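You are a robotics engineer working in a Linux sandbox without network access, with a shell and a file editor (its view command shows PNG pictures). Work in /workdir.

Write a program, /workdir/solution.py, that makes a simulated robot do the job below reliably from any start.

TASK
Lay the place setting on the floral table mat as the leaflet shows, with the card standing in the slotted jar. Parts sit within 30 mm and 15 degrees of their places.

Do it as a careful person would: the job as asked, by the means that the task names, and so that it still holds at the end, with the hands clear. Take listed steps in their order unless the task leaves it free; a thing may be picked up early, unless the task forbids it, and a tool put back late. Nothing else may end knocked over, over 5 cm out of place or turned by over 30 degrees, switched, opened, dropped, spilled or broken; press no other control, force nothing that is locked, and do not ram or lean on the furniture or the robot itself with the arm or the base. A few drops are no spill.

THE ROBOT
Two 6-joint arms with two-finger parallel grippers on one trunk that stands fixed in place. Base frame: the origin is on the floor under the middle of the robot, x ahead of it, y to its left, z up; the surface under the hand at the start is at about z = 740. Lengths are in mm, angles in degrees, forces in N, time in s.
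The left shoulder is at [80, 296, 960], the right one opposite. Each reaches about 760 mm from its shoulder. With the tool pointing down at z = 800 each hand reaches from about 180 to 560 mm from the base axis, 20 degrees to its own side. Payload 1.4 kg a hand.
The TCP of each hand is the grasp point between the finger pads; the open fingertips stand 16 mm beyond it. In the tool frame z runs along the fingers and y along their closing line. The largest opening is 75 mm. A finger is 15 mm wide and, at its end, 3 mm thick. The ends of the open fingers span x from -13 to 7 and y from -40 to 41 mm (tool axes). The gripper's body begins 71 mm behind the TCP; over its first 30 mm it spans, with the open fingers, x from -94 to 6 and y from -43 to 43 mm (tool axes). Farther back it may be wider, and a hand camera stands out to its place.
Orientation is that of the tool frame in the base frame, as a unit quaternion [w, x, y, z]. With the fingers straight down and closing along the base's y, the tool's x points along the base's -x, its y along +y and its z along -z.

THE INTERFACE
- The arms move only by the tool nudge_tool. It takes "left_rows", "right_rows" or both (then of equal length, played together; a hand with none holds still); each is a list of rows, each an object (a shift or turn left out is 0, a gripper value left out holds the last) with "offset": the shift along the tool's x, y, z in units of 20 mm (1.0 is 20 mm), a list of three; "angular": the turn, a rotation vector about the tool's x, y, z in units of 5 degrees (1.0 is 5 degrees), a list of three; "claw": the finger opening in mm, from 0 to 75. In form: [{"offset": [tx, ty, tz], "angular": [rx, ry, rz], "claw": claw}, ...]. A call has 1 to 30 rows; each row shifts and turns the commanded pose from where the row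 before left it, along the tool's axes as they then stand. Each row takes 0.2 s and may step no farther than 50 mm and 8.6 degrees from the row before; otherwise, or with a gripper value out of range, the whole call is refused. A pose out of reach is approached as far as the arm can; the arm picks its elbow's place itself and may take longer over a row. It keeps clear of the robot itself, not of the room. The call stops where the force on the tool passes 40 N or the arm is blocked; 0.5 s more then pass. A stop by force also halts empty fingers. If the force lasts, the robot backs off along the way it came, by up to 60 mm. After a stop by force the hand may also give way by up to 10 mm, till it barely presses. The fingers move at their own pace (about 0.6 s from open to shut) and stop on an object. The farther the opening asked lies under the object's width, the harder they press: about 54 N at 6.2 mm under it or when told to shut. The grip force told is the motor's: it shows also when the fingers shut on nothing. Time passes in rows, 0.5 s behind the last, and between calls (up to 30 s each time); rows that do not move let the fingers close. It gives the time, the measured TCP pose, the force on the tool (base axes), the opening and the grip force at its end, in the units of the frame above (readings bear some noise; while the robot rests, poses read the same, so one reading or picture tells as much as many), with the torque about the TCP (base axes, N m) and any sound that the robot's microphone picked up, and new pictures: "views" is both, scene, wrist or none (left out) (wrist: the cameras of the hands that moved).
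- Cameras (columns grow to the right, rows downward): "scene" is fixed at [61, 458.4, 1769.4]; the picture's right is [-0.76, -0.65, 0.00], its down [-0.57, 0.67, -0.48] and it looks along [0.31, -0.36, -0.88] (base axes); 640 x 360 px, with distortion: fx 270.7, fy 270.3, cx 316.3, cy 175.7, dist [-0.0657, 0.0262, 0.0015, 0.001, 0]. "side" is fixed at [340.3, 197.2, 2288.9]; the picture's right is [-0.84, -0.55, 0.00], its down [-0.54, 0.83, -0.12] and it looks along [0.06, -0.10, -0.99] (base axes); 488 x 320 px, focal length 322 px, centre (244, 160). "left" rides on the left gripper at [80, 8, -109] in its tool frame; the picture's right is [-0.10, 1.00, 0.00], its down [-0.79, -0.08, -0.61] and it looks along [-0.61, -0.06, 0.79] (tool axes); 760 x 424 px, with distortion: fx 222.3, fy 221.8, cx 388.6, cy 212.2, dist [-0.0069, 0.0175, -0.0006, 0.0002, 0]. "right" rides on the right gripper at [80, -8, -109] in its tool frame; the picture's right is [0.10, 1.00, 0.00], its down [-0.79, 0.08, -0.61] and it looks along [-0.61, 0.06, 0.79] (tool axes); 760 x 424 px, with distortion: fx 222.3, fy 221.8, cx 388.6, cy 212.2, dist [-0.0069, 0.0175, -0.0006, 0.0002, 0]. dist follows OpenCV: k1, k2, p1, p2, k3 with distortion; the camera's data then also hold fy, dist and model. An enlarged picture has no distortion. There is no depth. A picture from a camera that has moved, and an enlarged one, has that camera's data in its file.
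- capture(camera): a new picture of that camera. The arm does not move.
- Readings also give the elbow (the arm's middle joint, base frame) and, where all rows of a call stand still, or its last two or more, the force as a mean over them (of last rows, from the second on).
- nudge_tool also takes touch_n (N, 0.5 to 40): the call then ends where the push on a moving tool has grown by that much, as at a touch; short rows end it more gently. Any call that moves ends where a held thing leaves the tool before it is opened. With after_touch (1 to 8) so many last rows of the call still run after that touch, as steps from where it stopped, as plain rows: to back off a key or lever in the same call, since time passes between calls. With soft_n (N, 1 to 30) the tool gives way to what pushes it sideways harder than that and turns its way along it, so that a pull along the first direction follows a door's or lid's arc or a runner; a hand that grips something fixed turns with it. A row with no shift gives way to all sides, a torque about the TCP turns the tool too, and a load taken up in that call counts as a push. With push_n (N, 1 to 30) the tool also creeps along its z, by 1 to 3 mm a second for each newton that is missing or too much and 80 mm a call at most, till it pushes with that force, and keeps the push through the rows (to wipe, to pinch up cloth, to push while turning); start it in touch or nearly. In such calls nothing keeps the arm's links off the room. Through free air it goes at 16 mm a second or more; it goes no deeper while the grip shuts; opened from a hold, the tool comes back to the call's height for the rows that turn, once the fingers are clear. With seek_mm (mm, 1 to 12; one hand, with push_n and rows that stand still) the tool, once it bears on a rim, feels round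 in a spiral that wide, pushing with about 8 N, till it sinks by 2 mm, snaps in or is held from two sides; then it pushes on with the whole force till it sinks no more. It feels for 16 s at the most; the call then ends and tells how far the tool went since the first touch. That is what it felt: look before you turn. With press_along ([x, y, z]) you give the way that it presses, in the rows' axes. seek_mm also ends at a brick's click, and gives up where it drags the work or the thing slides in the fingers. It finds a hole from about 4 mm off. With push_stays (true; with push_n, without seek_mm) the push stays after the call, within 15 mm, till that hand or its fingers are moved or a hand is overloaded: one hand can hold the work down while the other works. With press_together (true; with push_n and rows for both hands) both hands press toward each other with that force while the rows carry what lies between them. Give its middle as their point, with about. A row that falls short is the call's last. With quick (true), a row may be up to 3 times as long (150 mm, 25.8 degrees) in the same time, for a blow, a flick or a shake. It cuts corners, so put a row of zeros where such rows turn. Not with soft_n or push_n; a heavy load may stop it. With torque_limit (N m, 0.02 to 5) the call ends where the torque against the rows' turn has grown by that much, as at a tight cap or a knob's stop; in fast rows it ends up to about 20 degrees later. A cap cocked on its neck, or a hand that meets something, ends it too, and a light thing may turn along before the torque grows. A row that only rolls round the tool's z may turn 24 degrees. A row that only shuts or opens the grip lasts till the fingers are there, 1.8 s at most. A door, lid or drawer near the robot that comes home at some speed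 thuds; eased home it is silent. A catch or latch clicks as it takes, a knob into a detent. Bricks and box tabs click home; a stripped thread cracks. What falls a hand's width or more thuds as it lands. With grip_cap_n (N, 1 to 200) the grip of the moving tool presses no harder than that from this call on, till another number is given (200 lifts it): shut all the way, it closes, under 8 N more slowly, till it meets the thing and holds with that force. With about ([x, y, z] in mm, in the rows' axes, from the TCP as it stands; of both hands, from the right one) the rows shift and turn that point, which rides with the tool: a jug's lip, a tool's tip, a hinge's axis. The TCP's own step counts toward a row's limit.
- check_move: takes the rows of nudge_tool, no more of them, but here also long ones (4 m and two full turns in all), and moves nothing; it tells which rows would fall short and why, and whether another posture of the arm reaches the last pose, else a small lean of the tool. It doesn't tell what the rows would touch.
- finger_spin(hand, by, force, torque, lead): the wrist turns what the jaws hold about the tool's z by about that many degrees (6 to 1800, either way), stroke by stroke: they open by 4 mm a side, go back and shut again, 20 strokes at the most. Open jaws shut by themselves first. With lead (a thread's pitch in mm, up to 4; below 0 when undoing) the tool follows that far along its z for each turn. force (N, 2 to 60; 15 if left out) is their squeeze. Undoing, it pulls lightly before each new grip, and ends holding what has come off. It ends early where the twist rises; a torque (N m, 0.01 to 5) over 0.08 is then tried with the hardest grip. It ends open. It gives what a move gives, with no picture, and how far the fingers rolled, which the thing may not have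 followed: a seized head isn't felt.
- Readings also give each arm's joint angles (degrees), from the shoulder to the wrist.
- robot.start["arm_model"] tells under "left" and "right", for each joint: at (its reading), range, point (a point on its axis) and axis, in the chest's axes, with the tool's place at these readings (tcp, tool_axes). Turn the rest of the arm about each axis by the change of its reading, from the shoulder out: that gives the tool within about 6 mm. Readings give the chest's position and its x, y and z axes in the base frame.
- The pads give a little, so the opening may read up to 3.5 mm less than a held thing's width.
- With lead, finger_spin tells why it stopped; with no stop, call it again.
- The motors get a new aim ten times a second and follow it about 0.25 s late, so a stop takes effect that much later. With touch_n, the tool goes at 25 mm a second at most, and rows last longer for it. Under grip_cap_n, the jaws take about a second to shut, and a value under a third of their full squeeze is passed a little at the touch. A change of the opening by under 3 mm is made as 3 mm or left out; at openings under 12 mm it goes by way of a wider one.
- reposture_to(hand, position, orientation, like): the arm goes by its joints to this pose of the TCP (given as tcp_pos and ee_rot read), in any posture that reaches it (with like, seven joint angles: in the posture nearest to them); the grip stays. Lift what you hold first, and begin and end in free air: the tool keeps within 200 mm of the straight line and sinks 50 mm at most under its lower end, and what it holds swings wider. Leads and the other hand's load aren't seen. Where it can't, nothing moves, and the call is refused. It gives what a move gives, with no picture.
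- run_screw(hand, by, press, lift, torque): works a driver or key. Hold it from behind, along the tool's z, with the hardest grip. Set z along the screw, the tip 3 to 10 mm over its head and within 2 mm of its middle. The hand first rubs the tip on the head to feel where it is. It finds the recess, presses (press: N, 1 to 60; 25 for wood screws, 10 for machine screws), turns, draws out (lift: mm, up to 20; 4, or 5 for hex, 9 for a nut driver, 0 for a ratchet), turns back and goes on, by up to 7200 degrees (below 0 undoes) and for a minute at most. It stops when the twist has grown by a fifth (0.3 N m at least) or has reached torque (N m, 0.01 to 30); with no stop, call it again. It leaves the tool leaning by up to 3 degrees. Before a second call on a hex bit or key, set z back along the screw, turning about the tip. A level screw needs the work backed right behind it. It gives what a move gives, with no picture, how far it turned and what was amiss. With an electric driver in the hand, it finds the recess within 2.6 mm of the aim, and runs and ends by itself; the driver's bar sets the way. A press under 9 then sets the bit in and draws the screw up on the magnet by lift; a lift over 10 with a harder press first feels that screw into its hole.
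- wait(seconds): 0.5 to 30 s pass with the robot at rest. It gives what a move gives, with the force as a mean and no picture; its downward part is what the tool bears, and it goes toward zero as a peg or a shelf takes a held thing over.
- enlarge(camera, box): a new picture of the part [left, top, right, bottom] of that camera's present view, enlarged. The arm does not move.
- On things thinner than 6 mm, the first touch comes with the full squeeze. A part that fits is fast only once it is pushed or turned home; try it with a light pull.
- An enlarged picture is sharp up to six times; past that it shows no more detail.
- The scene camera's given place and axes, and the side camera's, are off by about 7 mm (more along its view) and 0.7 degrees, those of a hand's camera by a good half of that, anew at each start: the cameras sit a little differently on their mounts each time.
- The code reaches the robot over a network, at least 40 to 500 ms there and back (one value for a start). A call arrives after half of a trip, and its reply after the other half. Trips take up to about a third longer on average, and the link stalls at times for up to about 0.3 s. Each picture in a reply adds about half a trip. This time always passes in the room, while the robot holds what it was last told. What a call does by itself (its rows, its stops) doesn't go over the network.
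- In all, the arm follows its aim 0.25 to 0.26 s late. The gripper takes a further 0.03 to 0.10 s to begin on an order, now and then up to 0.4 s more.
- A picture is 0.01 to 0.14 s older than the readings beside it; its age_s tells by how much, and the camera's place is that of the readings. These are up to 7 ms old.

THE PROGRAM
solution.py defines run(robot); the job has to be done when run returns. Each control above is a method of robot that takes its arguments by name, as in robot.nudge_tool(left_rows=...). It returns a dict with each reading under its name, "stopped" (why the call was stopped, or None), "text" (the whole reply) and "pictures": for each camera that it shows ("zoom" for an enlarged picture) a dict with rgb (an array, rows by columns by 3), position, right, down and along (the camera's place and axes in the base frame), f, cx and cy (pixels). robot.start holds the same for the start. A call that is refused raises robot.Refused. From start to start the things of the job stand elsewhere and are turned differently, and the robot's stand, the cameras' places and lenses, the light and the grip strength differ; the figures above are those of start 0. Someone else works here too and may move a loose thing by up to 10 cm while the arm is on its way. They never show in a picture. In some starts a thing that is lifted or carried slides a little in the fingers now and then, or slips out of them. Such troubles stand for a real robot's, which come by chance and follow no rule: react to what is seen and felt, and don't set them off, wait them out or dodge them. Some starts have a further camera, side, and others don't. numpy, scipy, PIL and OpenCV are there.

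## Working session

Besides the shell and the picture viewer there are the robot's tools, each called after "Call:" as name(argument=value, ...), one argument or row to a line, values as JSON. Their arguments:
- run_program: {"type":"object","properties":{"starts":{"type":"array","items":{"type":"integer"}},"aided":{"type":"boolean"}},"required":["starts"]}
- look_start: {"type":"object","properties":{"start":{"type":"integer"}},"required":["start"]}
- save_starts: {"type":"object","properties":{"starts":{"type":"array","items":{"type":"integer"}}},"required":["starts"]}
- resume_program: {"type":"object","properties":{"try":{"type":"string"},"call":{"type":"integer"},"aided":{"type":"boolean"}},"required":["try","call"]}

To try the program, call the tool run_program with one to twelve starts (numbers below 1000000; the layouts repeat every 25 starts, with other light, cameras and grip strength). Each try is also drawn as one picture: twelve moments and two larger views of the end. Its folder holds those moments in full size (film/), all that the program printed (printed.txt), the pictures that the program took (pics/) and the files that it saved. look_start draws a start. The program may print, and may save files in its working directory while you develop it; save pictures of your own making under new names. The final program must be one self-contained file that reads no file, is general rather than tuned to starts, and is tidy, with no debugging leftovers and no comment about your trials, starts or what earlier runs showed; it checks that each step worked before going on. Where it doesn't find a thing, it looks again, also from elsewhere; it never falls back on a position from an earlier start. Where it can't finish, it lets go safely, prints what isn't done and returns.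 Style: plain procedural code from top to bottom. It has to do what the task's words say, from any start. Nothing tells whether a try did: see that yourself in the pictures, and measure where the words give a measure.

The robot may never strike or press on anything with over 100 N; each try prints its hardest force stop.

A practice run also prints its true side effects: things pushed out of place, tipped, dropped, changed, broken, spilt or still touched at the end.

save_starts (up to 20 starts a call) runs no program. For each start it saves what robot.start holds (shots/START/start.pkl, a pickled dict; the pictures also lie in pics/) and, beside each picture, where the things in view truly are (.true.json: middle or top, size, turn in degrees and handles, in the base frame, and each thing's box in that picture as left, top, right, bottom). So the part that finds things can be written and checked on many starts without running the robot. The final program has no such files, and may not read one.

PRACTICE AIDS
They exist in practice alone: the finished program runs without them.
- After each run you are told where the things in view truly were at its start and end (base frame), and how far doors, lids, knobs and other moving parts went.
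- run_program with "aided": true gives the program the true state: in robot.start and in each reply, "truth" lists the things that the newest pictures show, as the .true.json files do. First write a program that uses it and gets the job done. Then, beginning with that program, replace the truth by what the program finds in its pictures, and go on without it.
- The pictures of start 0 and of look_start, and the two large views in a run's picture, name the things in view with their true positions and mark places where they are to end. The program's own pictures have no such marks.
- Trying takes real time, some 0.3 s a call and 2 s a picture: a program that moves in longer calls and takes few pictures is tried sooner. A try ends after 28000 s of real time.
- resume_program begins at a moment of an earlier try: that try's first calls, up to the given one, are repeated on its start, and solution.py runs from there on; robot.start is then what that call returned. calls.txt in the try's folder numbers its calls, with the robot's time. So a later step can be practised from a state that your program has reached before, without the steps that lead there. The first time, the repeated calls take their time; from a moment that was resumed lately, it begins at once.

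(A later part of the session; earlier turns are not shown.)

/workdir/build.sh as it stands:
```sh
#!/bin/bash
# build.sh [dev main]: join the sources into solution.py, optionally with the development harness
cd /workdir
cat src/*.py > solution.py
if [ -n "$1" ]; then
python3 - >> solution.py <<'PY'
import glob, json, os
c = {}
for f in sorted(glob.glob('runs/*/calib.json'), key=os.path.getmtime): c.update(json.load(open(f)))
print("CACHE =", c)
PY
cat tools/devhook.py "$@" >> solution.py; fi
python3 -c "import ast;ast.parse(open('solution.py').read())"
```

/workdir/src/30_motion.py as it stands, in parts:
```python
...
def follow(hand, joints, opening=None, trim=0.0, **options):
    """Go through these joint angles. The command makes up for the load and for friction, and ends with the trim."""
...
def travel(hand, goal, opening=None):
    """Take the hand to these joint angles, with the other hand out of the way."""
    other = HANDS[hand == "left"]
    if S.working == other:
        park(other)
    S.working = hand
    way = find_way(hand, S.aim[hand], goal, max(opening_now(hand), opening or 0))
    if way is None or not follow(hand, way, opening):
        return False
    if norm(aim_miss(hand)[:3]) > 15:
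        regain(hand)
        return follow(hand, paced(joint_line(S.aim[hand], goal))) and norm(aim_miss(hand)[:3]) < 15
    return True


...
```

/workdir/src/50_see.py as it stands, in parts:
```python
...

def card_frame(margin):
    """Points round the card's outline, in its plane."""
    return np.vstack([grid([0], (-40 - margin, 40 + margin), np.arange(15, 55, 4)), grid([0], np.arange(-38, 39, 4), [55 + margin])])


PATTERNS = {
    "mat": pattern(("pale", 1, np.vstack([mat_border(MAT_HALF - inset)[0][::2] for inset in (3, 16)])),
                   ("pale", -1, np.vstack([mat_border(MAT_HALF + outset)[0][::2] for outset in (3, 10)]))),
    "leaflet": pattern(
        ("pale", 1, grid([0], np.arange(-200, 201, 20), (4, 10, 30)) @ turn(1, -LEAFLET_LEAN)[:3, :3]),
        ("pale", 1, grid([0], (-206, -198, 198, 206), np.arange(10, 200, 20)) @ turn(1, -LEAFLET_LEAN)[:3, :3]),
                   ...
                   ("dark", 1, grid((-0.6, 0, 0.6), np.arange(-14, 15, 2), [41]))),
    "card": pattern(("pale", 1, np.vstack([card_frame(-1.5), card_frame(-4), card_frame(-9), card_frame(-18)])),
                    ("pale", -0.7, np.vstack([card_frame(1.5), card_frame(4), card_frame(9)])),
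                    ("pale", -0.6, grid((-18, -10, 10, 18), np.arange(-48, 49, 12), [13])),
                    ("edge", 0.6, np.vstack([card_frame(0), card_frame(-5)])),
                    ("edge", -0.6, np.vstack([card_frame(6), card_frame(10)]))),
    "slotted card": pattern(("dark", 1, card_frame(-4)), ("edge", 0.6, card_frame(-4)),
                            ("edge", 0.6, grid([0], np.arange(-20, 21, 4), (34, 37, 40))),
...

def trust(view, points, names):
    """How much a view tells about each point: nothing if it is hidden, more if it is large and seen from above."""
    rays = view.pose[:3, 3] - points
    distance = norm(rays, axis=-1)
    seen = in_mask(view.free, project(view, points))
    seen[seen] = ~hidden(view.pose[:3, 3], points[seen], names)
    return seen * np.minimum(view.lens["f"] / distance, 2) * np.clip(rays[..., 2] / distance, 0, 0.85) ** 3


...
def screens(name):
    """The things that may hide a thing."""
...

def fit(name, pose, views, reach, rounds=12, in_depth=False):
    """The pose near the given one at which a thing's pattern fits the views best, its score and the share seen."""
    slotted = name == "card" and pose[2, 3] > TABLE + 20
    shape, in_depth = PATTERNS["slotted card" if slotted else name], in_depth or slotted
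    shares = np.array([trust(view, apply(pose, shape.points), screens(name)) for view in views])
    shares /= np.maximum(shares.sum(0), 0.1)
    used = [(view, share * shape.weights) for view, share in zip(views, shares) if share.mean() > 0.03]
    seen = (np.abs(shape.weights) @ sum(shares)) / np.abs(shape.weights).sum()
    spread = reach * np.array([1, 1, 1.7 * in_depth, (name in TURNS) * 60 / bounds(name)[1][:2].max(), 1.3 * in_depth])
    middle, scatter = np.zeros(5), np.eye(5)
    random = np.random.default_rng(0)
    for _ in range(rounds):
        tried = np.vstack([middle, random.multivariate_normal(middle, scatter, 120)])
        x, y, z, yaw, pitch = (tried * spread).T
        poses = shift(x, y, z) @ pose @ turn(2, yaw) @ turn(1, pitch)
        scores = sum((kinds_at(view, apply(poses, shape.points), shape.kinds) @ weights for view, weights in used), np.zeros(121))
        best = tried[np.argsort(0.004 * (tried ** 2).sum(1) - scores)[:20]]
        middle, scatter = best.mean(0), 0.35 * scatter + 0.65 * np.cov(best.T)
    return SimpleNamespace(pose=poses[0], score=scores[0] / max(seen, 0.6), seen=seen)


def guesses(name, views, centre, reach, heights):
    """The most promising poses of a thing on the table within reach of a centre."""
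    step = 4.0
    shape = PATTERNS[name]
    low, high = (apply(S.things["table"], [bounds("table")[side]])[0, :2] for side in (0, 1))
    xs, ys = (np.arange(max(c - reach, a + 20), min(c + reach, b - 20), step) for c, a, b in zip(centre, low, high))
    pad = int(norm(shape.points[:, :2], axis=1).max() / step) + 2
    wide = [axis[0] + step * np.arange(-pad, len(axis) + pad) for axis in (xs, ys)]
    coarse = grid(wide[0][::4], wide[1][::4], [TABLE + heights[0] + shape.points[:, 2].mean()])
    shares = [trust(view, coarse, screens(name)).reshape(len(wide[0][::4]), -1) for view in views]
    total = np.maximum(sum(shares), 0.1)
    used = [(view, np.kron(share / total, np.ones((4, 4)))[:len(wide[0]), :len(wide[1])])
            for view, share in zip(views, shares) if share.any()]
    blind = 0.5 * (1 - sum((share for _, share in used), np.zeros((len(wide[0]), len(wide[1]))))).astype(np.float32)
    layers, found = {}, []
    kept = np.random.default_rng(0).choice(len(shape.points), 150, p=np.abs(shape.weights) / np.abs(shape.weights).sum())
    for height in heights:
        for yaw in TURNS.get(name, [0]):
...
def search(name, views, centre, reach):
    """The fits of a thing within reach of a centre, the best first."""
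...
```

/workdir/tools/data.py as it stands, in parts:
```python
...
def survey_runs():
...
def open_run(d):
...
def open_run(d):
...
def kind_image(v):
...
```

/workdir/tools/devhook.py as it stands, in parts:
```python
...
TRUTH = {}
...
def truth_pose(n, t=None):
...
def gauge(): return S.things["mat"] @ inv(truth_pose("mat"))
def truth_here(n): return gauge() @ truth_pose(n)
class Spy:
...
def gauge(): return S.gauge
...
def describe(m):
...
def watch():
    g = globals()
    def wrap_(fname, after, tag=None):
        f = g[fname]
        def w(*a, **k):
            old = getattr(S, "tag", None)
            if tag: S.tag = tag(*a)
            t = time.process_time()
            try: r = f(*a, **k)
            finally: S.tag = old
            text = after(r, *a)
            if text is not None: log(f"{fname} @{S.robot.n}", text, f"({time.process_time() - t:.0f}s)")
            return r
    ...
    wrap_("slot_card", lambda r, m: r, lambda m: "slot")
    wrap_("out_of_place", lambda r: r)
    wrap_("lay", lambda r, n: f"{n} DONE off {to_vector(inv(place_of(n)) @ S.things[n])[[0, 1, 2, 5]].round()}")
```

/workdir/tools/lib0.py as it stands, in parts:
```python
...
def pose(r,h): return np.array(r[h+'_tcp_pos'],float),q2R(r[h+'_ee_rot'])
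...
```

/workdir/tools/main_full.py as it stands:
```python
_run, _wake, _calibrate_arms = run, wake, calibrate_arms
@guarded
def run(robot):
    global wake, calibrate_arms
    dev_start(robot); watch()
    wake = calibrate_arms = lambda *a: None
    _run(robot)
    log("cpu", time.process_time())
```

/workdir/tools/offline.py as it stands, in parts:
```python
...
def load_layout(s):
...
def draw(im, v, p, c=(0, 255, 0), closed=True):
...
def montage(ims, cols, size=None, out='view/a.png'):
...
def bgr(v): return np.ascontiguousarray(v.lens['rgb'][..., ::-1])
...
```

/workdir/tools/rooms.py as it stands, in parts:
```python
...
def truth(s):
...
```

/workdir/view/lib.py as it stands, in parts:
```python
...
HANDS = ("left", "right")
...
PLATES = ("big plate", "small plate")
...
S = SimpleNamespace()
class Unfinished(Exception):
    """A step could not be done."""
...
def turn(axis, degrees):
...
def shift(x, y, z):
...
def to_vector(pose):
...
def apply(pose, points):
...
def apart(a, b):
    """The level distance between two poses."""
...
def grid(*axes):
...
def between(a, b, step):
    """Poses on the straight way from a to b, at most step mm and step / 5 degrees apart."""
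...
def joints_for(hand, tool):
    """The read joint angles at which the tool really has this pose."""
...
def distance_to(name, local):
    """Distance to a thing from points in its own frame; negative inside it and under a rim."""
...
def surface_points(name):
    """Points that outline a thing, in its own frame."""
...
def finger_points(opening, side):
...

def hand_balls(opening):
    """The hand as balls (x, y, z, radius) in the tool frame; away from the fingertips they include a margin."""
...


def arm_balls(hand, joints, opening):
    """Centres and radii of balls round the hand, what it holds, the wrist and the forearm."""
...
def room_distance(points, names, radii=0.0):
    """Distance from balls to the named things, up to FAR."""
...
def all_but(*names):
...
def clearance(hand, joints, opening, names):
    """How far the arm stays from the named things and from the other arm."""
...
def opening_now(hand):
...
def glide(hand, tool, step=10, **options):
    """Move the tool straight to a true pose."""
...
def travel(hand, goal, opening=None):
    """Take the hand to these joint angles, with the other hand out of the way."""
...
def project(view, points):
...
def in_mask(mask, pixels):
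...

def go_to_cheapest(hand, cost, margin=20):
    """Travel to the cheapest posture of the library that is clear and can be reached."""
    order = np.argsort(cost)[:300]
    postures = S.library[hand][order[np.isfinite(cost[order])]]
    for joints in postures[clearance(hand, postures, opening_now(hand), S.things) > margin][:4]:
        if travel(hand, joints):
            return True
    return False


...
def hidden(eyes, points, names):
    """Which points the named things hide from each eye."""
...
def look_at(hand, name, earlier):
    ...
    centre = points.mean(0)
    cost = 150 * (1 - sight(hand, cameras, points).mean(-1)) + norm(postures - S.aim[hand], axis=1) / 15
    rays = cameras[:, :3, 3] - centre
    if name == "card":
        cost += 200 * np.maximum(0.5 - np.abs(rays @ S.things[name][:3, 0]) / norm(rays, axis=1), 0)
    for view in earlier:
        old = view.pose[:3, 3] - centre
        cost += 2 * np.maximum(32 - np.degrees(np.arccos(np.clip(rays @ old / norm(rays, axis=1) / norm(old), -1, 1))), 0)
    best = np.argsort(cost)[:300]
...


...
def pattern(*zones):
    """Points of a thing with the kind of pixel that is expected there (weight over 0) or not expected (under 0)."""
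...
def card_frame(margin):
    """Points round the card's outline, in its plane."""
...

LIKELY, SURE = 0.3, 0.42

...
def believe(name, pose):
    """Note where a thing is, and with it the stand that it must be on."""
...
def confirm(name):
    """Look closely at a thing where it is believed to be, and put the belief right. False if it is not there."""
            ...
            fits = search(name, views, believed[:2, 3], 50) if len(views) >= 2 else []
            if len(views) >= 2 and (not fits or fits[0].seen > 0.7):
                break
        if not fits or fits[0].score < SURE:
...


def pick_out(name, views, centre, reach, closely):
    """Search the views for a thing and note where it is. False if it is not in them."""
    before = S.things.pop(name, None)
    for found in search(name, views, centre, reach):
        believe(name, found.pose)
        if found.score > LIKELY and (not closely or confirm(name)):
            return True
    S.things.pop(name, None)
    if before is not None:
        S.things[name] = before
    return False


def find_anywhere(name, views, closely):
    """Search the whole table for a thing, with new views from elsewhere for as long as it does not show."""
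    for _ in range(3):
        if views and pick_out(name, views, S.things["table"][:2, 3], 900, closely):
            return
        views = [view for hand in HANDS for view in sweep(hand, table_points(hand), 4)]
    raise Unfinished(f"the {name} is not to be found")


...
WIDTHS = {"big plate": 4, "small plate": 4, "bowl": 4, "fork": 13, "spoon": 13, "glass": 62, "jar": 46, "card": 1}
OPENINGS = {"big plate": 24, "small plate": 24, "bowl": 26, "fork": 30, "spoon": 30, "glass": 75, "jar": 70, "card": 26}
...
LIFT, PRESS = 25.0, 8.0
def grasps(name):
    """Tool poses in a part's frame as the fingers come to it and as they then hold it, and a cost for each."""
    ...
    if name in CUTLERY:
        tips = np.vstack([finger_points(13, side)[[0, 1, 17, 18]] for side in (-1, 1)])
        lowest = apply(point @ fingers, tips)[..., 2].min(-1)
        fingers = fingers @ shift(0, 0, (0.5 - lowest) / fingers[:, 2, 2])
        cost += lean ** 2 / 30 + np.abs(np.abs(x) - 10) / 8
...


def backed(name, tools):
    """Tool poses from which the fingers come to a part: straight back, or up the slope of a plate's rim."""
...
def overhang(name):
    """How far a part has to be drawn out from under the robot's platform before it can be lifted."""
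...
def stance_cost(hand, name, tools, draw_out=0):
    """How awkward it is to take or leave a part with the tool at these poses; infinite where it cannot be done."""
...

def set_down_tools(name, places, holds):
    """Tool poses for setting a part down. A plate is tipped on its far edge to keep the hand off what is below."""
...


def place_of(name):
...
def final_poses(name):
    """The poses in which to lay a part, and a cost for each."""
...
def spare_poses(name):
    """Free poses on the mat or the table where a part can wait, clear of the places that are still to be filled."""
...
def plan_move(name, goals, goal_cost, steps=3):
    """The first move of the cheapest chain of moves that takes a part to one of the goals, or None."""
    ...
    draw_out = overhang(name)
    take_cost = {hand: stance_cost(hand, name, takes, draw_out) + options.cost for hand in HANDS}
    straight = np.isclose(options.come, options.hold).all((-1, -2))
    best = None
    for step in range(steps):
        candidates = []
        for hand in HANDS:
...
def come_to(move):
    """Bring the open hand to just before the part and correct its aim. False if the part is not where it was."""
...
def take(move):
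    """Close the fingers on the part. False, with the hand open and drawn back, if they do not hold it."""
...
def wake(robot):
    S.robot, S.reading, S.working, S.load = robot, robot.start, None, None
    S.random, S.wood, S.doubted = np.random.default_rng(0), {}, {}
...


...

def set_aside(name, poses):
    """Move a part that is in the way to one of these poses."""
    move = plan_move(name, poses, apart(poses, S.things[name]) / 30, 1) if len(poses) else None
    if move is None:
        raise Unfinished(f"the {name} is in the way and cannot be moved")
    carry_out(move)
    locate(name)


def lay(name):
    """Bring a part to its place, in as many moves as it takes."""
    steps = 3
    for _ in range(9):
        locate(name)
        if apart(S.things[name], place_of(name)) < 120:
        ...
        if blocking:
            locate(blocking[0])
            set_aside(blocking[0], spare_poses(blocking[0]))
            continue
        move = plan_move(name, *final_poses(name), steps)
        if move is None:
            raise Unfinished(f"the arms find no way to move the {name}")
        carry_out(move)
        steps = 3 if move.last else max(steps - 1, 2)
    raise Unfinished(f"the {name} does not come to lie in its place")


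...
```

```bash
cd /workdir; python3 - <<'E'
import re
def sub(f,a,b):
    s=open(f).read(); assert s.count(a)==1,(f,a,s.count(a)); open(f,'w').write(s.replace(a,b))
sub('src/30_motion.py','''    """Take the hand to these joint angles, with the other hand out of the way."""''','''    """Take the hand to these joint angles and let it come to rest, with the other hand out of the way."""''')
sub('src/30_motion.py','not follow(hand, way, opening):','not follow(hand, np.vstack([way, [goal] * 4]), opening):')
sub('src/50_see.py','''def trust(view, points, names):
    """How much a view tells about each point: nothing if it is hidden, more if it is large and seen from above."""
    rays = view.pose[:3, 3] - points
    distance = norm(rays, axis=-1)
    seen = in_mask(view.free, project(view, points))
    seen[seen] = ~hidden(view.pose[:3, 3], points[seen], names)
    return seen * np.minimum(view.lens["f"] / distance, 2) * np.clip(rays[..., 2] / distance, 0, 0.85) ** 3
''','''def trust(name, view, points, faces):
    """How much a view tells about points of a thing: nothing where they are hidden, more where they show large
    and from above. The card tells little when it is not seen from one of the directions that it may face."""
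    distance = norm(view.pose[:3, 3] - points, axis=-1)
    rays = (view.pose[:3, 3] - points) / distance[:, None]
    seen = in_mask(view.free, project(view, points))
    seen[seen] = ~hidden(view.pose[:3, 3], points[seen], screens(name))
    facing = 0.2 + np.minimum(8 * ((rays @ faces) ** 2).mean(-1), 3) if name == "card" else 1
    return seen * facing * np.minimum(view.lens["f"] / distance, 2) * np.clip(rays[:, 2], 0, 0.85) ** 3
''')
sub('src/50_see.py','trust(view, apply(pose, shape.points), screens(name))','trust(name, view, apply(pose, shape.points), pose[:3, :1])')
sub('src/50_see.py','trust(view, coarse, screens(name))','trust(name, view, coarse, np.eye(3)[:, :2])')
E
cat > /tmp/a.py <<'E'
exec(open('/workdir/tools/data.py').read())
runs=survey_runs()+sorted(glob.glob('runs/020*'))
P=dict(PATTERNS)
for d in runs:
    V,D=open_run(d)
    sw=[v for v in V if v.tag=='sweep'][:10]
    TRUTH.update(sw[-1].truth)
    S.things={k:sw[0].things[k] for k in sw[0].things}
    out=[]
    for n in ("leaflet", *PLATES, "bowl", "glass", "rest", "jar"):
        if n in TRUTH: believe(n,truth_here(n))
    T=truth_here('card')
    r=search('card',sw,S.things['table'][:2,3],900)
    good=[x.score for x in r if apart(x.pose,T)<15]; bad=[(round(float(x.score),2),to_vector(inv(S.things['mat'])@x.pose)[[0,1,5]].round()) for x in r if apart(x.pose,T)>40]
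    print(d[5:], f"{max(good or [0]):.2f}",bad, 'cardtruth %.2f'%fit('card',T,sw,2).score, flush=True)
E
python3 /tmp/a.py
```

```text
017_start0 0.56 [(0.24, array([ 52., 498.,  23.]))] cardtruth 0.56
016_start1 0.52 [(0.34, array([-43., 501.,  69.]))] cardtruth 0.50
017_start2 0.58 [(0.37, array([-100.,  491.,  -91.]))] cardtruth 0.60
017_start3 0.54 [(0.2, array([37., 60., 61.]))] cardtruth 0.53
017_start4 0.52 [(0.29, array([-61., 303., -82.]))] cardtruth 0.52
017_start6 0.60 [(0.23, array([  28., -323.,   16.]))] cardtruth 0.60
017_start7 0.56 [(0.27, array([ 51., 383., -20.]))] cardtruth 0.56
017_start8 0.57 [(0.22, array([  53., -603.,    0.]))] cardtruth 0.57
017_start9 0.62 [(0.45, array([-85., 292.,  78.]))] cardtruth 0.63
017_start10 0.53 [(0.27, array([-20., 548.,  69.]))] cardtruth 0.52
017_start11 0.60 [(0.28, array([   1., -605.,    0.]))] cardtruth 0.59
017_start12 0.62 [(0.18, array([-42., 548.,  57.]))] cardtruth 0.63
017_start13 0.63 [(0.21, array([-14., 521.,  54.]))] cardtruth 0.63
016_start22 0.49 [(0.43, array([  7., 396., -14.]))] cardtruth 0.49
020_start27 0.65 [(0.37, array([-127., -589.,  -90.]))] cardtruth 0.64
020_start28 0.55 [(0.24, array([-101.,  499.,   81.]))] cardtruth 0.53
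020_start29 0.53 [(0.22, array([ 48., 448.,   9.]))] cardtruth 0.52
020_start39 0.61 [(0.34, array([ -8., 485.,  75.]))] cardtruth 0.59
020_start40 0.63 [(0.28, array([183., 536., -92.]))] cardtruth 0.63
020_start41 0.46 [(0.39, array([139., 197.,   0.]))] cardtruth 0.46
020_start43 0.43 [(0.31, array([-27., 584.,  82.]))] cardtruth 0.43
020_start44 0.48 [(0.21, array([230., 503.,  69.]))] cardtruth 0.48
```

```bash
cd /workdir; cat > /tmp/a.py <<'E'
exec(open('/workdir/tools/data.py').read())
runs=[d for d in survey_runs()+sorted(glob.glob('runs/020*')) if d.split('start')[1] in '1 2 9 22 27 39 41 43 44 8 28'.split()]
face=np.vstack([card_frame(-1.5), card_frame(-4), card_frame(-9), card_frame(-18)])
out=np.vstack([card_frame(1.5), card_frame(4), card_frame(9)])
ends=grid((-16,-8,0,8,16),(-47,47),[13]); top=grid((-18, -10, 10, 18), np.arange(-48, 49, 12), [13])
edges=np.vstack([card_frame(0), card_frame(-5)]); calm=np.vstack([card_frame(6), card_frame(10)])
variants={
 'old':PATTERNS['card'],
 'A':pattern(("pale",1,face),("pale",-0.7,out),("pale",-0.6,ends),("edge",0.6,edges),("edge",-0.6,calm),("blue",-1,np.vstack([out,ends]))),
 'B':pattern(("pale",1,face),("pale",-0.9,out),("pale",-0.5,ends),("edge",0.6,edges),("edge",-0.8,calm),("blue",-1,np.vstack([out,ends,face])),("dark",0.3,card_frame(-4))),
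 'C':pattern(("pale",1,face),("pale",-0.9,out),("pale",-0.5,ends),("edge",0.6,edges),("edge",-0.8,calm),("blue",-1,np.vstack([out,ends,face])),("yellow",0.2,ends)),
}
R={k:[] for k in variants}
for d in runs:
    V,D=open_run(d)
    sw=[v for v in V if v.tag=='sweep'][:10]
    close=[v for v in V if v.tag=='card' and v.truth['card']['centre'][2]<790 and apart(v.things['card'],truth_here('card') if 0 else gauge()@truth_pose('card',v.truth['card']))<30][:2]
    TRUTH.update(sw[-1].truth)
    S.things={k:sw[0].things[k] for k in sw[0].things}
    for n in ("leaflet", *PLATES, "bowl", "glass", "rest", "jar"):
        if n in TRUTH: believe(n,truth_here(n))
    T=truth_here('card'); line=d[5:]
    for k,p in variants.items():
        PATTERNS['card']=p
        r=search('card',sw,S.things['table'][:2,3],900)
        good=[x.score for x in r if apart(x.pose,T)<15]; bad=[x.score for x in r if apart(x.pose,T)>40]
        c=fit('card',T,close,3).score if close else 0
        line+=f" | {k} {max(good or [0]):.2f}/{max(bad or [0]):.2f} c{c:.2f}"
    print(line,flush=True)
E
python3 /tmp/a.py
```

```text
016_start1 | old 0.52/0.34 c0.72 | A 0.61/0.28 c0.72 | B 0.47/0.23 c0.59 | C 0.49/0.18 c0.62
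017_start2 | old 0.58/0.37 c0.71 | A 0.65/0.24 c0.69 | B 0.53/0.18 c0.53 | C 0.55/0.00 c0.56
017_start8 | old 0.57/0.22 c0.58 | A 0.67/0.24 c0.70 | B 0.54/0.16 c0.56 | C 0.56/0.24 c0.58
017_start9 | old 0.62/0.45 c0.47 | A 0.71/0.27 c0.53 | B 0.60/0.22 c0.42 | C 0.60/0.22 c0.46
016_start22 | old 0.49/0.43 c0.60 | A 0.55/0.30 c0.72 | B 0.40/0.26 c0.58 | C 0.42/0.28 c0.61
020_start27 | old 0.65/0.37 c0.67 | A 0.75/0.29 c0.79 | B 0.61/0.28 c0.67 | C 0.63/0.22 c0.69
020_start28 | old 0.55/0.24 c0.42 | A 0.66/0.27 c0.44 | B 0.00/0.21 c0.36 | C 0.54/0.15 c0.36
020_start39 | old 0.61/0.34 c0.66 | A 0.67/0.32 c0.77 | B 0.53/0.27 c0.64 | C 0.57/0.29 c0.67
020_start41 | old 0.46/0.39 c0.00 | A 0.52/0.48 c0.00 | B 0.42/0.38 c0.00 | C 0.42/0.39 c0.00
020_start43 | old 0.43/0.31 c0.44 | A 0.48/0.31 c0.54 | B 0.36/0.28 c0.47 | C 0.37/0.30 c0.45
020_start44 | old 0.48/0.21 c0.58 | A 0.54/0.30 c0.68 | B 0.39/0.27 c0.56 | C 0.42/0.31 c0.58
```

```bash
cd /workdir; python3 - <<'E'
def sub(f,a,b):
    s=open(f).read(); assert s.count(a)==1,(f,a,s.count(a)); open(f,'w').write(s.replace(a,b))
sub('src/50_see.py','''    "card": pattern(("pale", 1, np.vstack([card_frame(-1.5), card_frame(-4), card_frame(-9), card_frame(-18)])),
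                    ("pale", -0.7, np.vstack([card_frame(1.5), card_frame(4), card_frame(9)])),
                    ("pale", -0.6, grid((-18, -10, 10, 18), np.arange(-48, 49, 12), [13])),
                    ("edge", 0.6, np.vstack([card_frame(0), card_frame(-5)])),
                    ("edge", -0.6, np.vstack([card_frame(6), card_frame(10)]))),
''','''    "card": pattern(("pale", 1, card_frame(-1.5, -4, -9, -18)), ("pale", -0.7, card_frame(1.5, 4, 9)),
                    ("pale", -0.6, grid(np.arange(-16, 17, 8), (-47, 47), [13])), ("blue", -1, card_frame(2, 7)),
                    ("edge", 0.6, card_frame(0, -5)), ("edge", -0.6, card_frame(6, 10))),
''')
sub('src/50_see.py','''def card_frame(margin):
    """Points round the card's outline, in its plane."""
    return np.vstack([grid([0], (-40 - margin, 40 + margin), np.arange(15, 55, 4)), grid([0], np.arange(-38, 39, 4), [55 + margin])])
''','''def card_frame(*margins):
    """Points at these distances outside the card's outline, in its plane."""
    sides = grid([0], np.outer((-1, 1), 40 + np.array(margins)).ravel(), np.arange(15, 55, 4))
    return np.vstack([sides, grid([0], np.arange(-38, 39, 4), 55 + np.array(margins))])
''')
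E
cat > /tmp/a.py <<'E'
exec(open('/workdir/tools/data.py').read())
ims=[]
for d in ('runs/020_start28','runs/017_start9'):
    V,D=open_run(d)
    for v in [v for v in V if v.tag=='card'][:2]:
        T=gauge()@truth_pose('card',v.truth['card']); f=fit('card',T,[v],3); print(f.score,f.seen)
        im=bgr(v).copy(); draw(im,v,apply(f.pose,[(0,-40,13),(0,-40,55),(0,40,55),(0,40,13)]),(0,0,255),False)
        ims+=[im]+kind_image(v)
montage(ims,3,(400,223))
E
python3 /tmp/a.py
```

```text
0.7093072387959788 1.0000000000000002
0.44651019156644894 1.0000000000000002
0.6838658738619415 1.0000000000000002
0.584160842255187 1.0000000000000002
```

View /workdir/view/a.png

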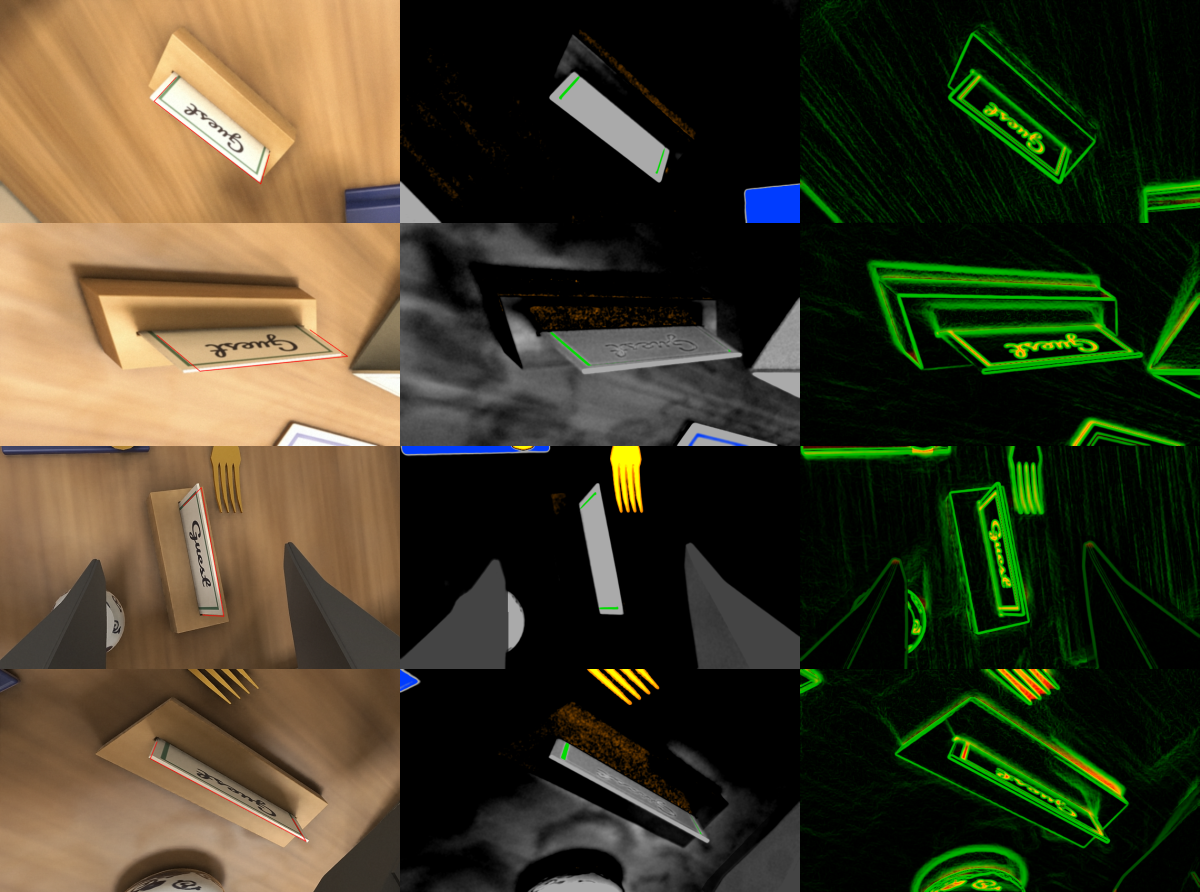

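```bash
cd /workdir; cat > tools/sub.py <<'E'
def sub(f,a,b):
    f='/workdir/src/'+[x for x in __import__('os').listdir('/workdir/src') if x.startswith(f)][0]
    s=open(f).read(); assert s.count(a)==1,(f,a,s.count(a)); open(f,'w').write(s.replace(a,b))
E
python3 - <<'E'
exec(open('/workdir/tools/sub.py').read())
sub('40','''    order = np.argsort(cost)[:300]
    postures = S.library[hand][order[np.isfinite(cost[order])]]
    for joints in postures[clearance(hand, postures, opening_now(hand), S.things) > margin][:4]:
        if travel(hand, joints):
            return True
    return False
''','''    for batch in np.split(np.argsort(cost)[:1500], 5):
        postures = S.library[hand][batch[np.isfinite(cost[batch])]]
        for joints in postures[clearance(hand, postures, opening_now(hand), S.things) > 20][:3]:
            if travel(hand, joints):
                return True
    return False
''')
sub('40','def go_to_cheapest(hand, cost, margin=20):','def go_to_cheapest(hand, cost):')
sub('45','''norm(postures - S.aim[hand], axis=1) / 15
''','''norm(postures - S.aim[hand], axis=1) / 15
    cost += S.random.uniform(0, 6, len(cost))
''')
sub('45','np.maximum(0.5 - np.abs','np.maximum(0.6 - np.abs')
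sub('55','LIKELY, SURE = 0.3, 0.42','LIKELY, SURE, PLAIN = 0.3, 0.42, 0.56')
sub('55','''            if len(views) >= 2 and (not fits or fits[0].seen > 0.7):
''','''            if len(views) >= 2 and (not fits or fits[0].seen > 0.7 and not LIKELY < fits[0].score < SURE):
''')
sub('55','''    before = S.things.pop(name, None)
    for found in search(name, views, centre, reach):
        believe(name, found.pose)
        if found.score > LIKELY and (not closely or confirm(name)):
            return True
    S.things.pop(name, None)
    if before is not None:
        S.things[name] = before
    return False
''','''    before = dict(S.things)
    S.things.pop(name, None)
    for found in search(name, views, centre, reach):
        believe(name, found.pose)
        if found.score > PLAIN and not closely or found.score > LIKELY and confirm(name):
            return True
    S.things = before
    return False
''')
sub('55','''    """Search the whole table for a thing, with new views from elsewhere for as long as it does not show."""
    for _ in range(3):
        if views and pick_out(name, views, S.things["table"][:2, 3], 900, closely):
''','''    """Search the whole table for a thing, with new views from elsewhere for as long as it does not show."""
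    centre, reach = (S.things["mat"][:2, 3] + (270, 0), 160) if name == "leaflet" else (S.things["table"][:2, 3], 900)
    for _ in range(3):
        if views and pick_out(name, views, centre, reach, closely):
''')
sub('20','''def hand_balls(opening):''','''def fingertips(opening):
    points = np.vstack([finger_points(opening, side) for side in (-1, 1)])
    return points[points[:, 2] == points[:, 2].max()]


def hand_balls(opening):''')
sub('60','''        tips = np.vstack([finger_points(13, side)[[0, 1, 17, 18]] for side in (-1, 1)])
        lowest = apply(point @ fingers, tips)[..., 2].min(-1)
''','''        lowest = apply(point @ fingers, fingertips(WIDTHS[name]))[..., 2].min(-1)
''')
sub('85','S.robot, S.reading, S.working, S.load = robot, robot.start, None, None','S.robot, S.reading, S.working, S.load, S.card_home = robot, robot.start, None, None, None')
sub('90','''def set_aside(name, poses):
    """Move a part that is in the way to one of these poses."""
    move = plan_move(name, poses, apart(poses, S.things[name]) / 30, 1) if len(poses) else None
    if move is None:
        raise Unfinished(f"the {name} is in the way and cannot be moved")
    carry_out(move)
    locate(name)


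''','')
sub('90','''    steps = 3
    for _ in range(9):
''','''    if name == "card":
        return_block()
    steps = 3
    for _ in range(10):
''')
sub('90','''            locate(blocking[0])
            set_aside(blocking[0], spare_poses(blocking[0]))
            continue
        move = plan_move(name, *final_poses(name), steps)
''','''            locate(blocking[0])
            if not set_aside(blocking[0], spare_poses(blocking[0])):
                raise Unfinished(f"the {blocking[0]} is in the way of the {name} and cannot be moved")
            continue
        move = plan_move(name, *final_poses(name), steps)
        if (move is None or move.cost > AWKWARD) and make_room(name, waiting, move.cost if move else np.inf):
            continue
''')
open('/workdir/src/80_clear.py','w').write('''# ---------------------------------------------------------------- making room

AWKWARD, PUSH_OPENING = 80.0, 12.0


def set_aside(name, poses):
    """Move a part that is in the way to one of these poses. False if there is no such move."""
    move = plan_move(name, poses, apart(poses, S.things[name]) / 30, 1) if len(poses) else None
    if move:
        carry_out(move)
        locate(name)
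    return move is not None


def plan_push(start, goal):
    """How the fingertips push the block along its length, so that its card goes from one pose to another; or None."""
    yaw, lean, tilt = grid((-15, 0, 15), np.arange(-45, 46, 5), (0, 15, 30, 45)).T
    fingers = turn(2, yaw) @ turn(0, lean) @ turn(1, 180 - tilt) @ turn(2, 180)
    x, y, z = np.moveaxis(apply(fingers, fingertips(PUSH_OPENING)), -1, 0)
    heading = turn(2, 90 * np.sign((inv(start) @ goal)[1, 3]))
    come, touch = (heading @ shift(-gap - x.max(-1), -y.mean(-1), -4 - z.min(-1)) @ fingers for gap in (62, 50))
    cost, present = np.tile(np.abs(yaw) + np.abs(lean) / 4 + tilt / 8, (len(HANDS), 1)), dict(S.things)
    for pose, tools in ((start, come), (goal, touch)):
        believe("card", pose)
        cost += [stance_cost(hand, "card", pose @ tools) for hand in HANDS]
    S.things = present
    side, i = np.unravel_index(cost.argmin(), cost.shape)
    if np.isinf(cost.min()):
        return None
    return SimpleNamespace(name="card", hand=HANDS[side], cost=cost.min(), goal=goal, come=come[i], take=start @ come[i],
                           leave=goal @ touch[i])


def push_block(move):
    hand = move.hand
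    if come_to(move):
        if glide(hand, move.take, 8, trim=S.trim[hand], opening=PUSH_OPENING):
            glide(hand, move.leave, 3, trim=S.trim[hand])
        believe("card", move.goal)
        glide(hand, backed("card", move.goal @ move.come), 7, trim=S.trim[hand])
    locate("card")


def push_block_aside(centres, radii):
    """Push the block clear of these balls by the shortest free way from which it can be pushed back."""
    card = S.things["card"]
    for along in np.outer(np.arange(45, 131, 10), (1, -1)).ravel():
        goal = card @ shift(0, along, 0)
        blocks = shift(0, 0, -7) @ between(card, goal, 10)
        gaps = room_distance(apply(blocks, surface_points("block")), all_but("card", "block", "table")).min(-1)
        room = min((distance_to(name, apply(inv(pose), centres)) - radii).min()
                   for name, pose in (("card", goal), ("block", blocks[-1])))
        if room > 6 and gaps.min() > min(gaps[0] - 2, 8) and plan_push(goal, card) and (move := plan_push(card, goal)):
            S.card_home = card if S.card_home is None else S.card_home
            push_block(move)
            return True
    return False


def return_block():
    """Push the block back to where it stood, if it was pushed aside."""
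    for _ in range(4 * (S.card_home is not None)):
        locate("card")
        card = S.things["card"]
        along = (inv(card) @ S.card_home)[1, 3]
        moves = (plan_push(card, card @ shift(0, share * along, 0)) for share in (1, 0.8, 0.6))
        if abs(along) < 25 or not (move := next(filter(None, moves), None)):
            break
        push_block(move)
    if S.card_home is not None and apart(S.things["card"], S.card_home) > 45:
        print("the card's block is not back where it stood")
    S.card_home = None


def make_room(name, waiting, cost):
    """Shift the nearest waiting thing that keeps the hand from a much better move of a part. False if none does."""
    present = dict(S.things)
    loose = waiting + ["block"] * ("card" in waiting)
    S.things = {other: pose for other, pose in present.items() if other not in loose}
    move = plan_move(name, *final_poses(name))
    S.things = present
    if move is None or move.cost > cost - 40:
        return False
    tools = np.array([move.take, move.leave])
    joints = joints_for(move.hand, np.concatenate([tools, backed(name, tools), shift(0, 0, LIFT) @ tools]))
    centres, radii = arm_balls(move.hand, joints, OPENINGS[name])
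    centres, radii = centres.reshape(-1, 3), np.tile(radii, len(joints))
    for other in sorted(loose, key=lambda other: apart(S.things[other], move.take)):
        if room_distance(centres, [other], radii).min() < 6:
            locate("card" if other == "block" else other)
            if other in ("card", "block"):
                return push_block_aside(centres, radii)
            poses = spare_poses(other)
            return set_aside(other, poses[(distance_to(other, apply(inv(poses), centres)) - radii).min(-1) > 15])
    return False


''')
E
cat > /tmp/a.py <<'E'
exec(open('/workdir/tools/offline.py').read())
def locate(n): pass
def push_block(m):
    print('  push',m.hand,m.cost.round(),(m.goal-S.things['card'])[:2,3],joints_for(m.hand,np.array([m.take,m.leave])).round().tolist(),m.come[:3,2]); believe('card',m.goal)
def carry_out(m): print('  move',describe(m)); S.things[m.name]=m.goal
for s in (1,22,14):
    load_layout(s); S.card_home=None
    for n in ("big plate","small plate","bowl","spoon"): S.things[n]=place_of(n)
    for k in range(3):
        t=time.time(); m=plan_move('fork',*final_poses('fork')); print(s,m and describe(m),time.time()-t)
        if m and m.cost<AWKWARD: break
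        r=make_room('fork',['glass','jar','card'],m.cost if m else np.inf); print(r,time.time()-t)
        if not r: break
    S.things['fork']=place_of('fork'); return_block()
E
python3 /tmp/a.py
```

```text
1 None 52.44572567939758
  push left 8.0 [23.3 60.7] [[-21.0, 68.0, 57.0, 25.0, 0.0, 90.0], [-13.0, 70.0, 53.0, 27.0, 4.0, 97.0]] [ 0.5  0.  -0.9]
True 63.511704206466675
1 fork        l c  55 via [446. 300.  60.] q[-16  79  38  22 -21 -48]->[-26  27 139  -7 -40 -85] mis0 at[-94.   4.  19.] 12.95448613166809
  push left 22.0 [-23.3 -60.7] [[9.0, 85.0, 30.0, 24.0, 21.0, -67.0], [2.0, 71.0, 60.0, 6.0, 16.0, -73.0]] [ 0.7 -0.  -0.7]
22 fork        l c 145 via [396. 300.  60.] q[ -7  84  28  25 -22  12]->[-27  46 103  53 -43 -86] mis30 at[-71.  -6.  20.] 54.20385718345642
False 63.36028695106506
14 fork        l c  91 last q[  20   77   39   38    4 -104]->[  0  31 130  31  24   4] mis30 at[-55.   6.  19.] 45.63137078285217
False 97.59748125076294
```

```bash
cd /workdir; cat > /tmp/a.py <<'E'
exec(open('/workdir/tools/offline.py').read())
def locate(n): pass
def push_block_aside(centres,radii):
    card = S.things["card"]
    for along in np.outer(np.arange(45, 131, 10), (1, -1)).ravel():
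        goal = card @ shift(0, along, 0)
        blocks = shift(0, 0, -7) @ between(card, goal, 10)
        gaps = room_distance(apply(blocks, surface_points("block")), all_but("card", "block", "table")).min(-1)
        room = min((distance_to(name, apply(inv(pose), centres)) - radii).min() for name, pose in (("card", goal), ("block", blocks[-1])))
        a,b=plan_push(card,goal),plan_push(goal,card)
        print(along,'room %.0f gaps %.0f %.0f'%(room,gaps[0],gaps.min()),a and a.cost.round(),b and b.cost.round())
def set_aside(n,p): print('aside',n,len(p))
load_layout(22); S.card_home=None
for n in ("big plate","small plate","bowl","spoon"): S.things[n]=place_of(n)
make_room('fork',['glass','jar','card'],145)
E
python3 /tmp/a.py
```

```text
45 room -3 gaps 12 9 27.0 None
-45 room -7 gaps 13 8 26.0 11.0
55 room 2 gaps 12 9 27.0 None
-55 room -3 gaps 13 1 26.0 11.0
65 room 3 gaps 12 9 24.0 None
-65 room -1 gaps 12 -2 26.0 11.0
75 room 12 gaps 12 9 22.0 None
-75 room 2 gaps 12 -2 29.0 11.0
85 room 22 gaps 12 9 24.0 None
-85 room 4 gaps 12 -2 33.0 11.0
95 room 32 gaps 12 9 25.0 None
-95 room 12 gaps 12 -2 36.0 11.0
105 room 41 gaps 12 9 25.0 None
-105 room 14 gaps 12 -2 38.0 11.0
115 room 51 gaps 12 9 26.0 None
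-115 room 14 gaps 12 -2 37.0 13.0
125 room 60 gaps 12 9 27.0 None
-125 room 14 gaps 12 -2 38.0 13.0
```

```bash
cd /workdir; python3 - <<'E'
exec(open('/workdir/tools/sub.py').read())
s=open('/workdir/src/80_clear.py').read()
a=s.index('def push_block_aside'); b=s.index('def return_block'); c=s.index('def make_room')
s=s[:a]+'''def push_block_aside(name):
    """Push the block along a free way, and one by which it can go back, if that makes a part much easier to take."""
    present, card = dict(S.things), S.things["card"]
    best, least = None, take_costs(name, grasps(name)).min() - 25
    for along in np.outer((35, 45, 60, 75, 90, 110), (1, -1)).ravel():
        goal = card @ shift(0, along, 0)
        blocks = shift(0, 0, -7) @ between(card, goal, 10)
        gaps = room_distance(apply(blocks, surface_points("block")), all_but("card", "block", "table")).min(-1)
        if gaps.min() > min(gaps[0] - 2, 5) and plan_push(goal, card) and (move := plan_push(card, goal)):
            believe("card", goal)
            cost = take_costs(name, grasps(name)).min() + abs(along) / 5
            S.things = dict(present)
            if cost < least:
                best, least = move, cost
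    if best:
        S.card_home = card if S.card_home is None else S.card_home
        push_block(best)
    return best is not None


'''+s[b:c]+'''def make_room(name, waiting, cost):
    """Shift a waiting thing that keeps the hand from a much better move of a part. False if there is none."""
    if "card" in waiting and apart(S.things["card"], S.things[name]) < 300:
        locate("card")
        if push_block_aside(name):
            return True
    present, loose = S.things, [other for other in waiting if other != "card"]
    S.things = {other: pose for other, pose in present.items() if other not in loose}
    move = plan_move(name, *final_poses(name)) if loose else None
    S.things = present
    if move is None or move.cost > cost - 30:
        return False
    tools = np.array([move.take, move.leave])
    joints = joints_for(move.hand, np.concatenate([tools, backed(name, tools), shift(0, 0, LIFT) @ tools]))
    centres, radii = arm_balls(move.hand, joints, OPENINGS[name])
    centres, radii = centres.reshape(-1, 3), np.tile(radii, len(joints))
    other = min(loose, key=lambda other: room_distance(centres, [other], radii).min())
    locate(other)
    poses = spare_poses(other)
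    return set_aside(other, poses[(distance_to(other, apply(inv(poses), centres)) - radii).min(-1) > 15])


'''
open('/workdir/src/80_clear.py','w').write(s)
sub('60','''def set_down_tools(''','''def take_costs(name, options):
    """For each hand and each of these grasps, how awkward it is to take the part where it is."""
    return options.cost + [stance_cost(hand, name, S.things[name] @ options.come, overhang(name)) for hand in HANDS]


def set_down_tools(''')
sub('60','''    take_cost = {hand: stance_cost(hand, name, takes, draw_out) + options.cost for hand in HANDS}
''','''    take_cost = dict(zip(HANDS, take_costs(name, options)))
''')
sub('60','''    best = None
    for step in range(steps):
''','''    best = None
    for step in range(steps * np.isfinite(list(take_cost.values())).any()):
''')
E
cat > /tmp/a.py <<'E'
exec(open('/workdir/tools/offline.py').read())
def locate(n): pass
def push_block(m):
    print('  push',m.hand,m.cost.round(),(m.goal-S.things['card'])[:2,3],joints_for(m.hand,np.array([m.take,m.leave])).round().tolist(),m.come[:3,2]); believe('card',m.goal)
def carry_out(m): print('  move',describe(m)); S.things[m.name]=m.goal
for s in (1,22):
    load_layout(s); S.card_home=None
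    for n in ("big plate","small plate","bowl","spoon"): S.things[n]=place_of(n)
    for k in range(3):
        t=time.time(); m=plan_move('fork',*final_poses('fork')); print(s,m and describe(m),time.time()-t)
        if m and m.cost<AWKWARD: break
        r=make_room('fork',['glass','jar','card'],m.cost if m else np.inf); print(r,time.time()-t)
        if not r: break
    S.things['fork']=place_of('fork'); return_block()
E
python3 /tmp/a.py
python3 - <<'E'
s=open('/workdir/tools/devhook.py').read()
s=s.replace('''    wrap_("out_of_place"''','''    wrap_("push_block", lambda r, m: f"{m.hand} c{m.cost:.0f} goal {to_vector(m.goal)[[0, 1, 5]].round()} dir {m.come[:3, 2].round(1)}")
    wrap_("make_room", lambda r, n, *a: f"{n} {r}")
    wrap_("set_aside", lambda r, n, *a: f"{n} {r}")
    wrap_("out_of_place"''')
open('/workdir/tools/devhook.py','w').write(s)
E
./build.sh tools/main_full.py
```

```text
1 None 0.05441451072692871
  push left 8.0 [26.9 70. ] [[-21.0, 68.0, 57.0, 25.0, 0.0, 90.0], [-12.0, 71.0, 52.0, 28.0, 5.0, 98.0]] [ 0.5  0.  -0.9]
True 0.766639232635498
1 fork        l c  55 via [446. 300.  60.] q[-16  79  38  22 -21 -48]->[-26  27 139  -7 -40 -85] mis0 at[-94.   4.  19.] 12.385690212249756
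  push left 29.0 [-26.9 -70. ] [[7.0, 81.0, 37.0, 23.0, 9.0, -80.0], [-1.0, 68.0, 63.0, 9.0, 3.0, -86.0]] [ 0.6  0.2 -0.8]
22 fork        l c 145 via [396. 300.  60.] q[ -7  84  28  25 -22  12]->[-27  46 103  53 -43 -86] mis30 at[-71.  -6.  20.] 57.65132689476013
  push left 26.0 [-23.8 -38.2] [[15.0, 77.0, 47.0, 16.0, 22.0, -66.0], [11.0, 66.0, 71.0, 2.0, 19.0, -69.0]] [ 0.7  0.2 -0.7]
True 59.03315234184265
22 fork        l c  80 via [446. 400.  90.] q[  2  80  37  15  -2 -35]->[ -5  33 130  -2 -44 -96] mis0 at[-47.   6.  20.] 60.09509086608887
False 121.86206412315369
  push left 11.0 [23.8 38.2] [[-22.0, 76.0, 44.0, 54.0, -29.0, 101.0], [-16.0, 80.0, 36.0, 55.0, -29.0, 108.0]] [ 0.   0.5 -0.9]
```

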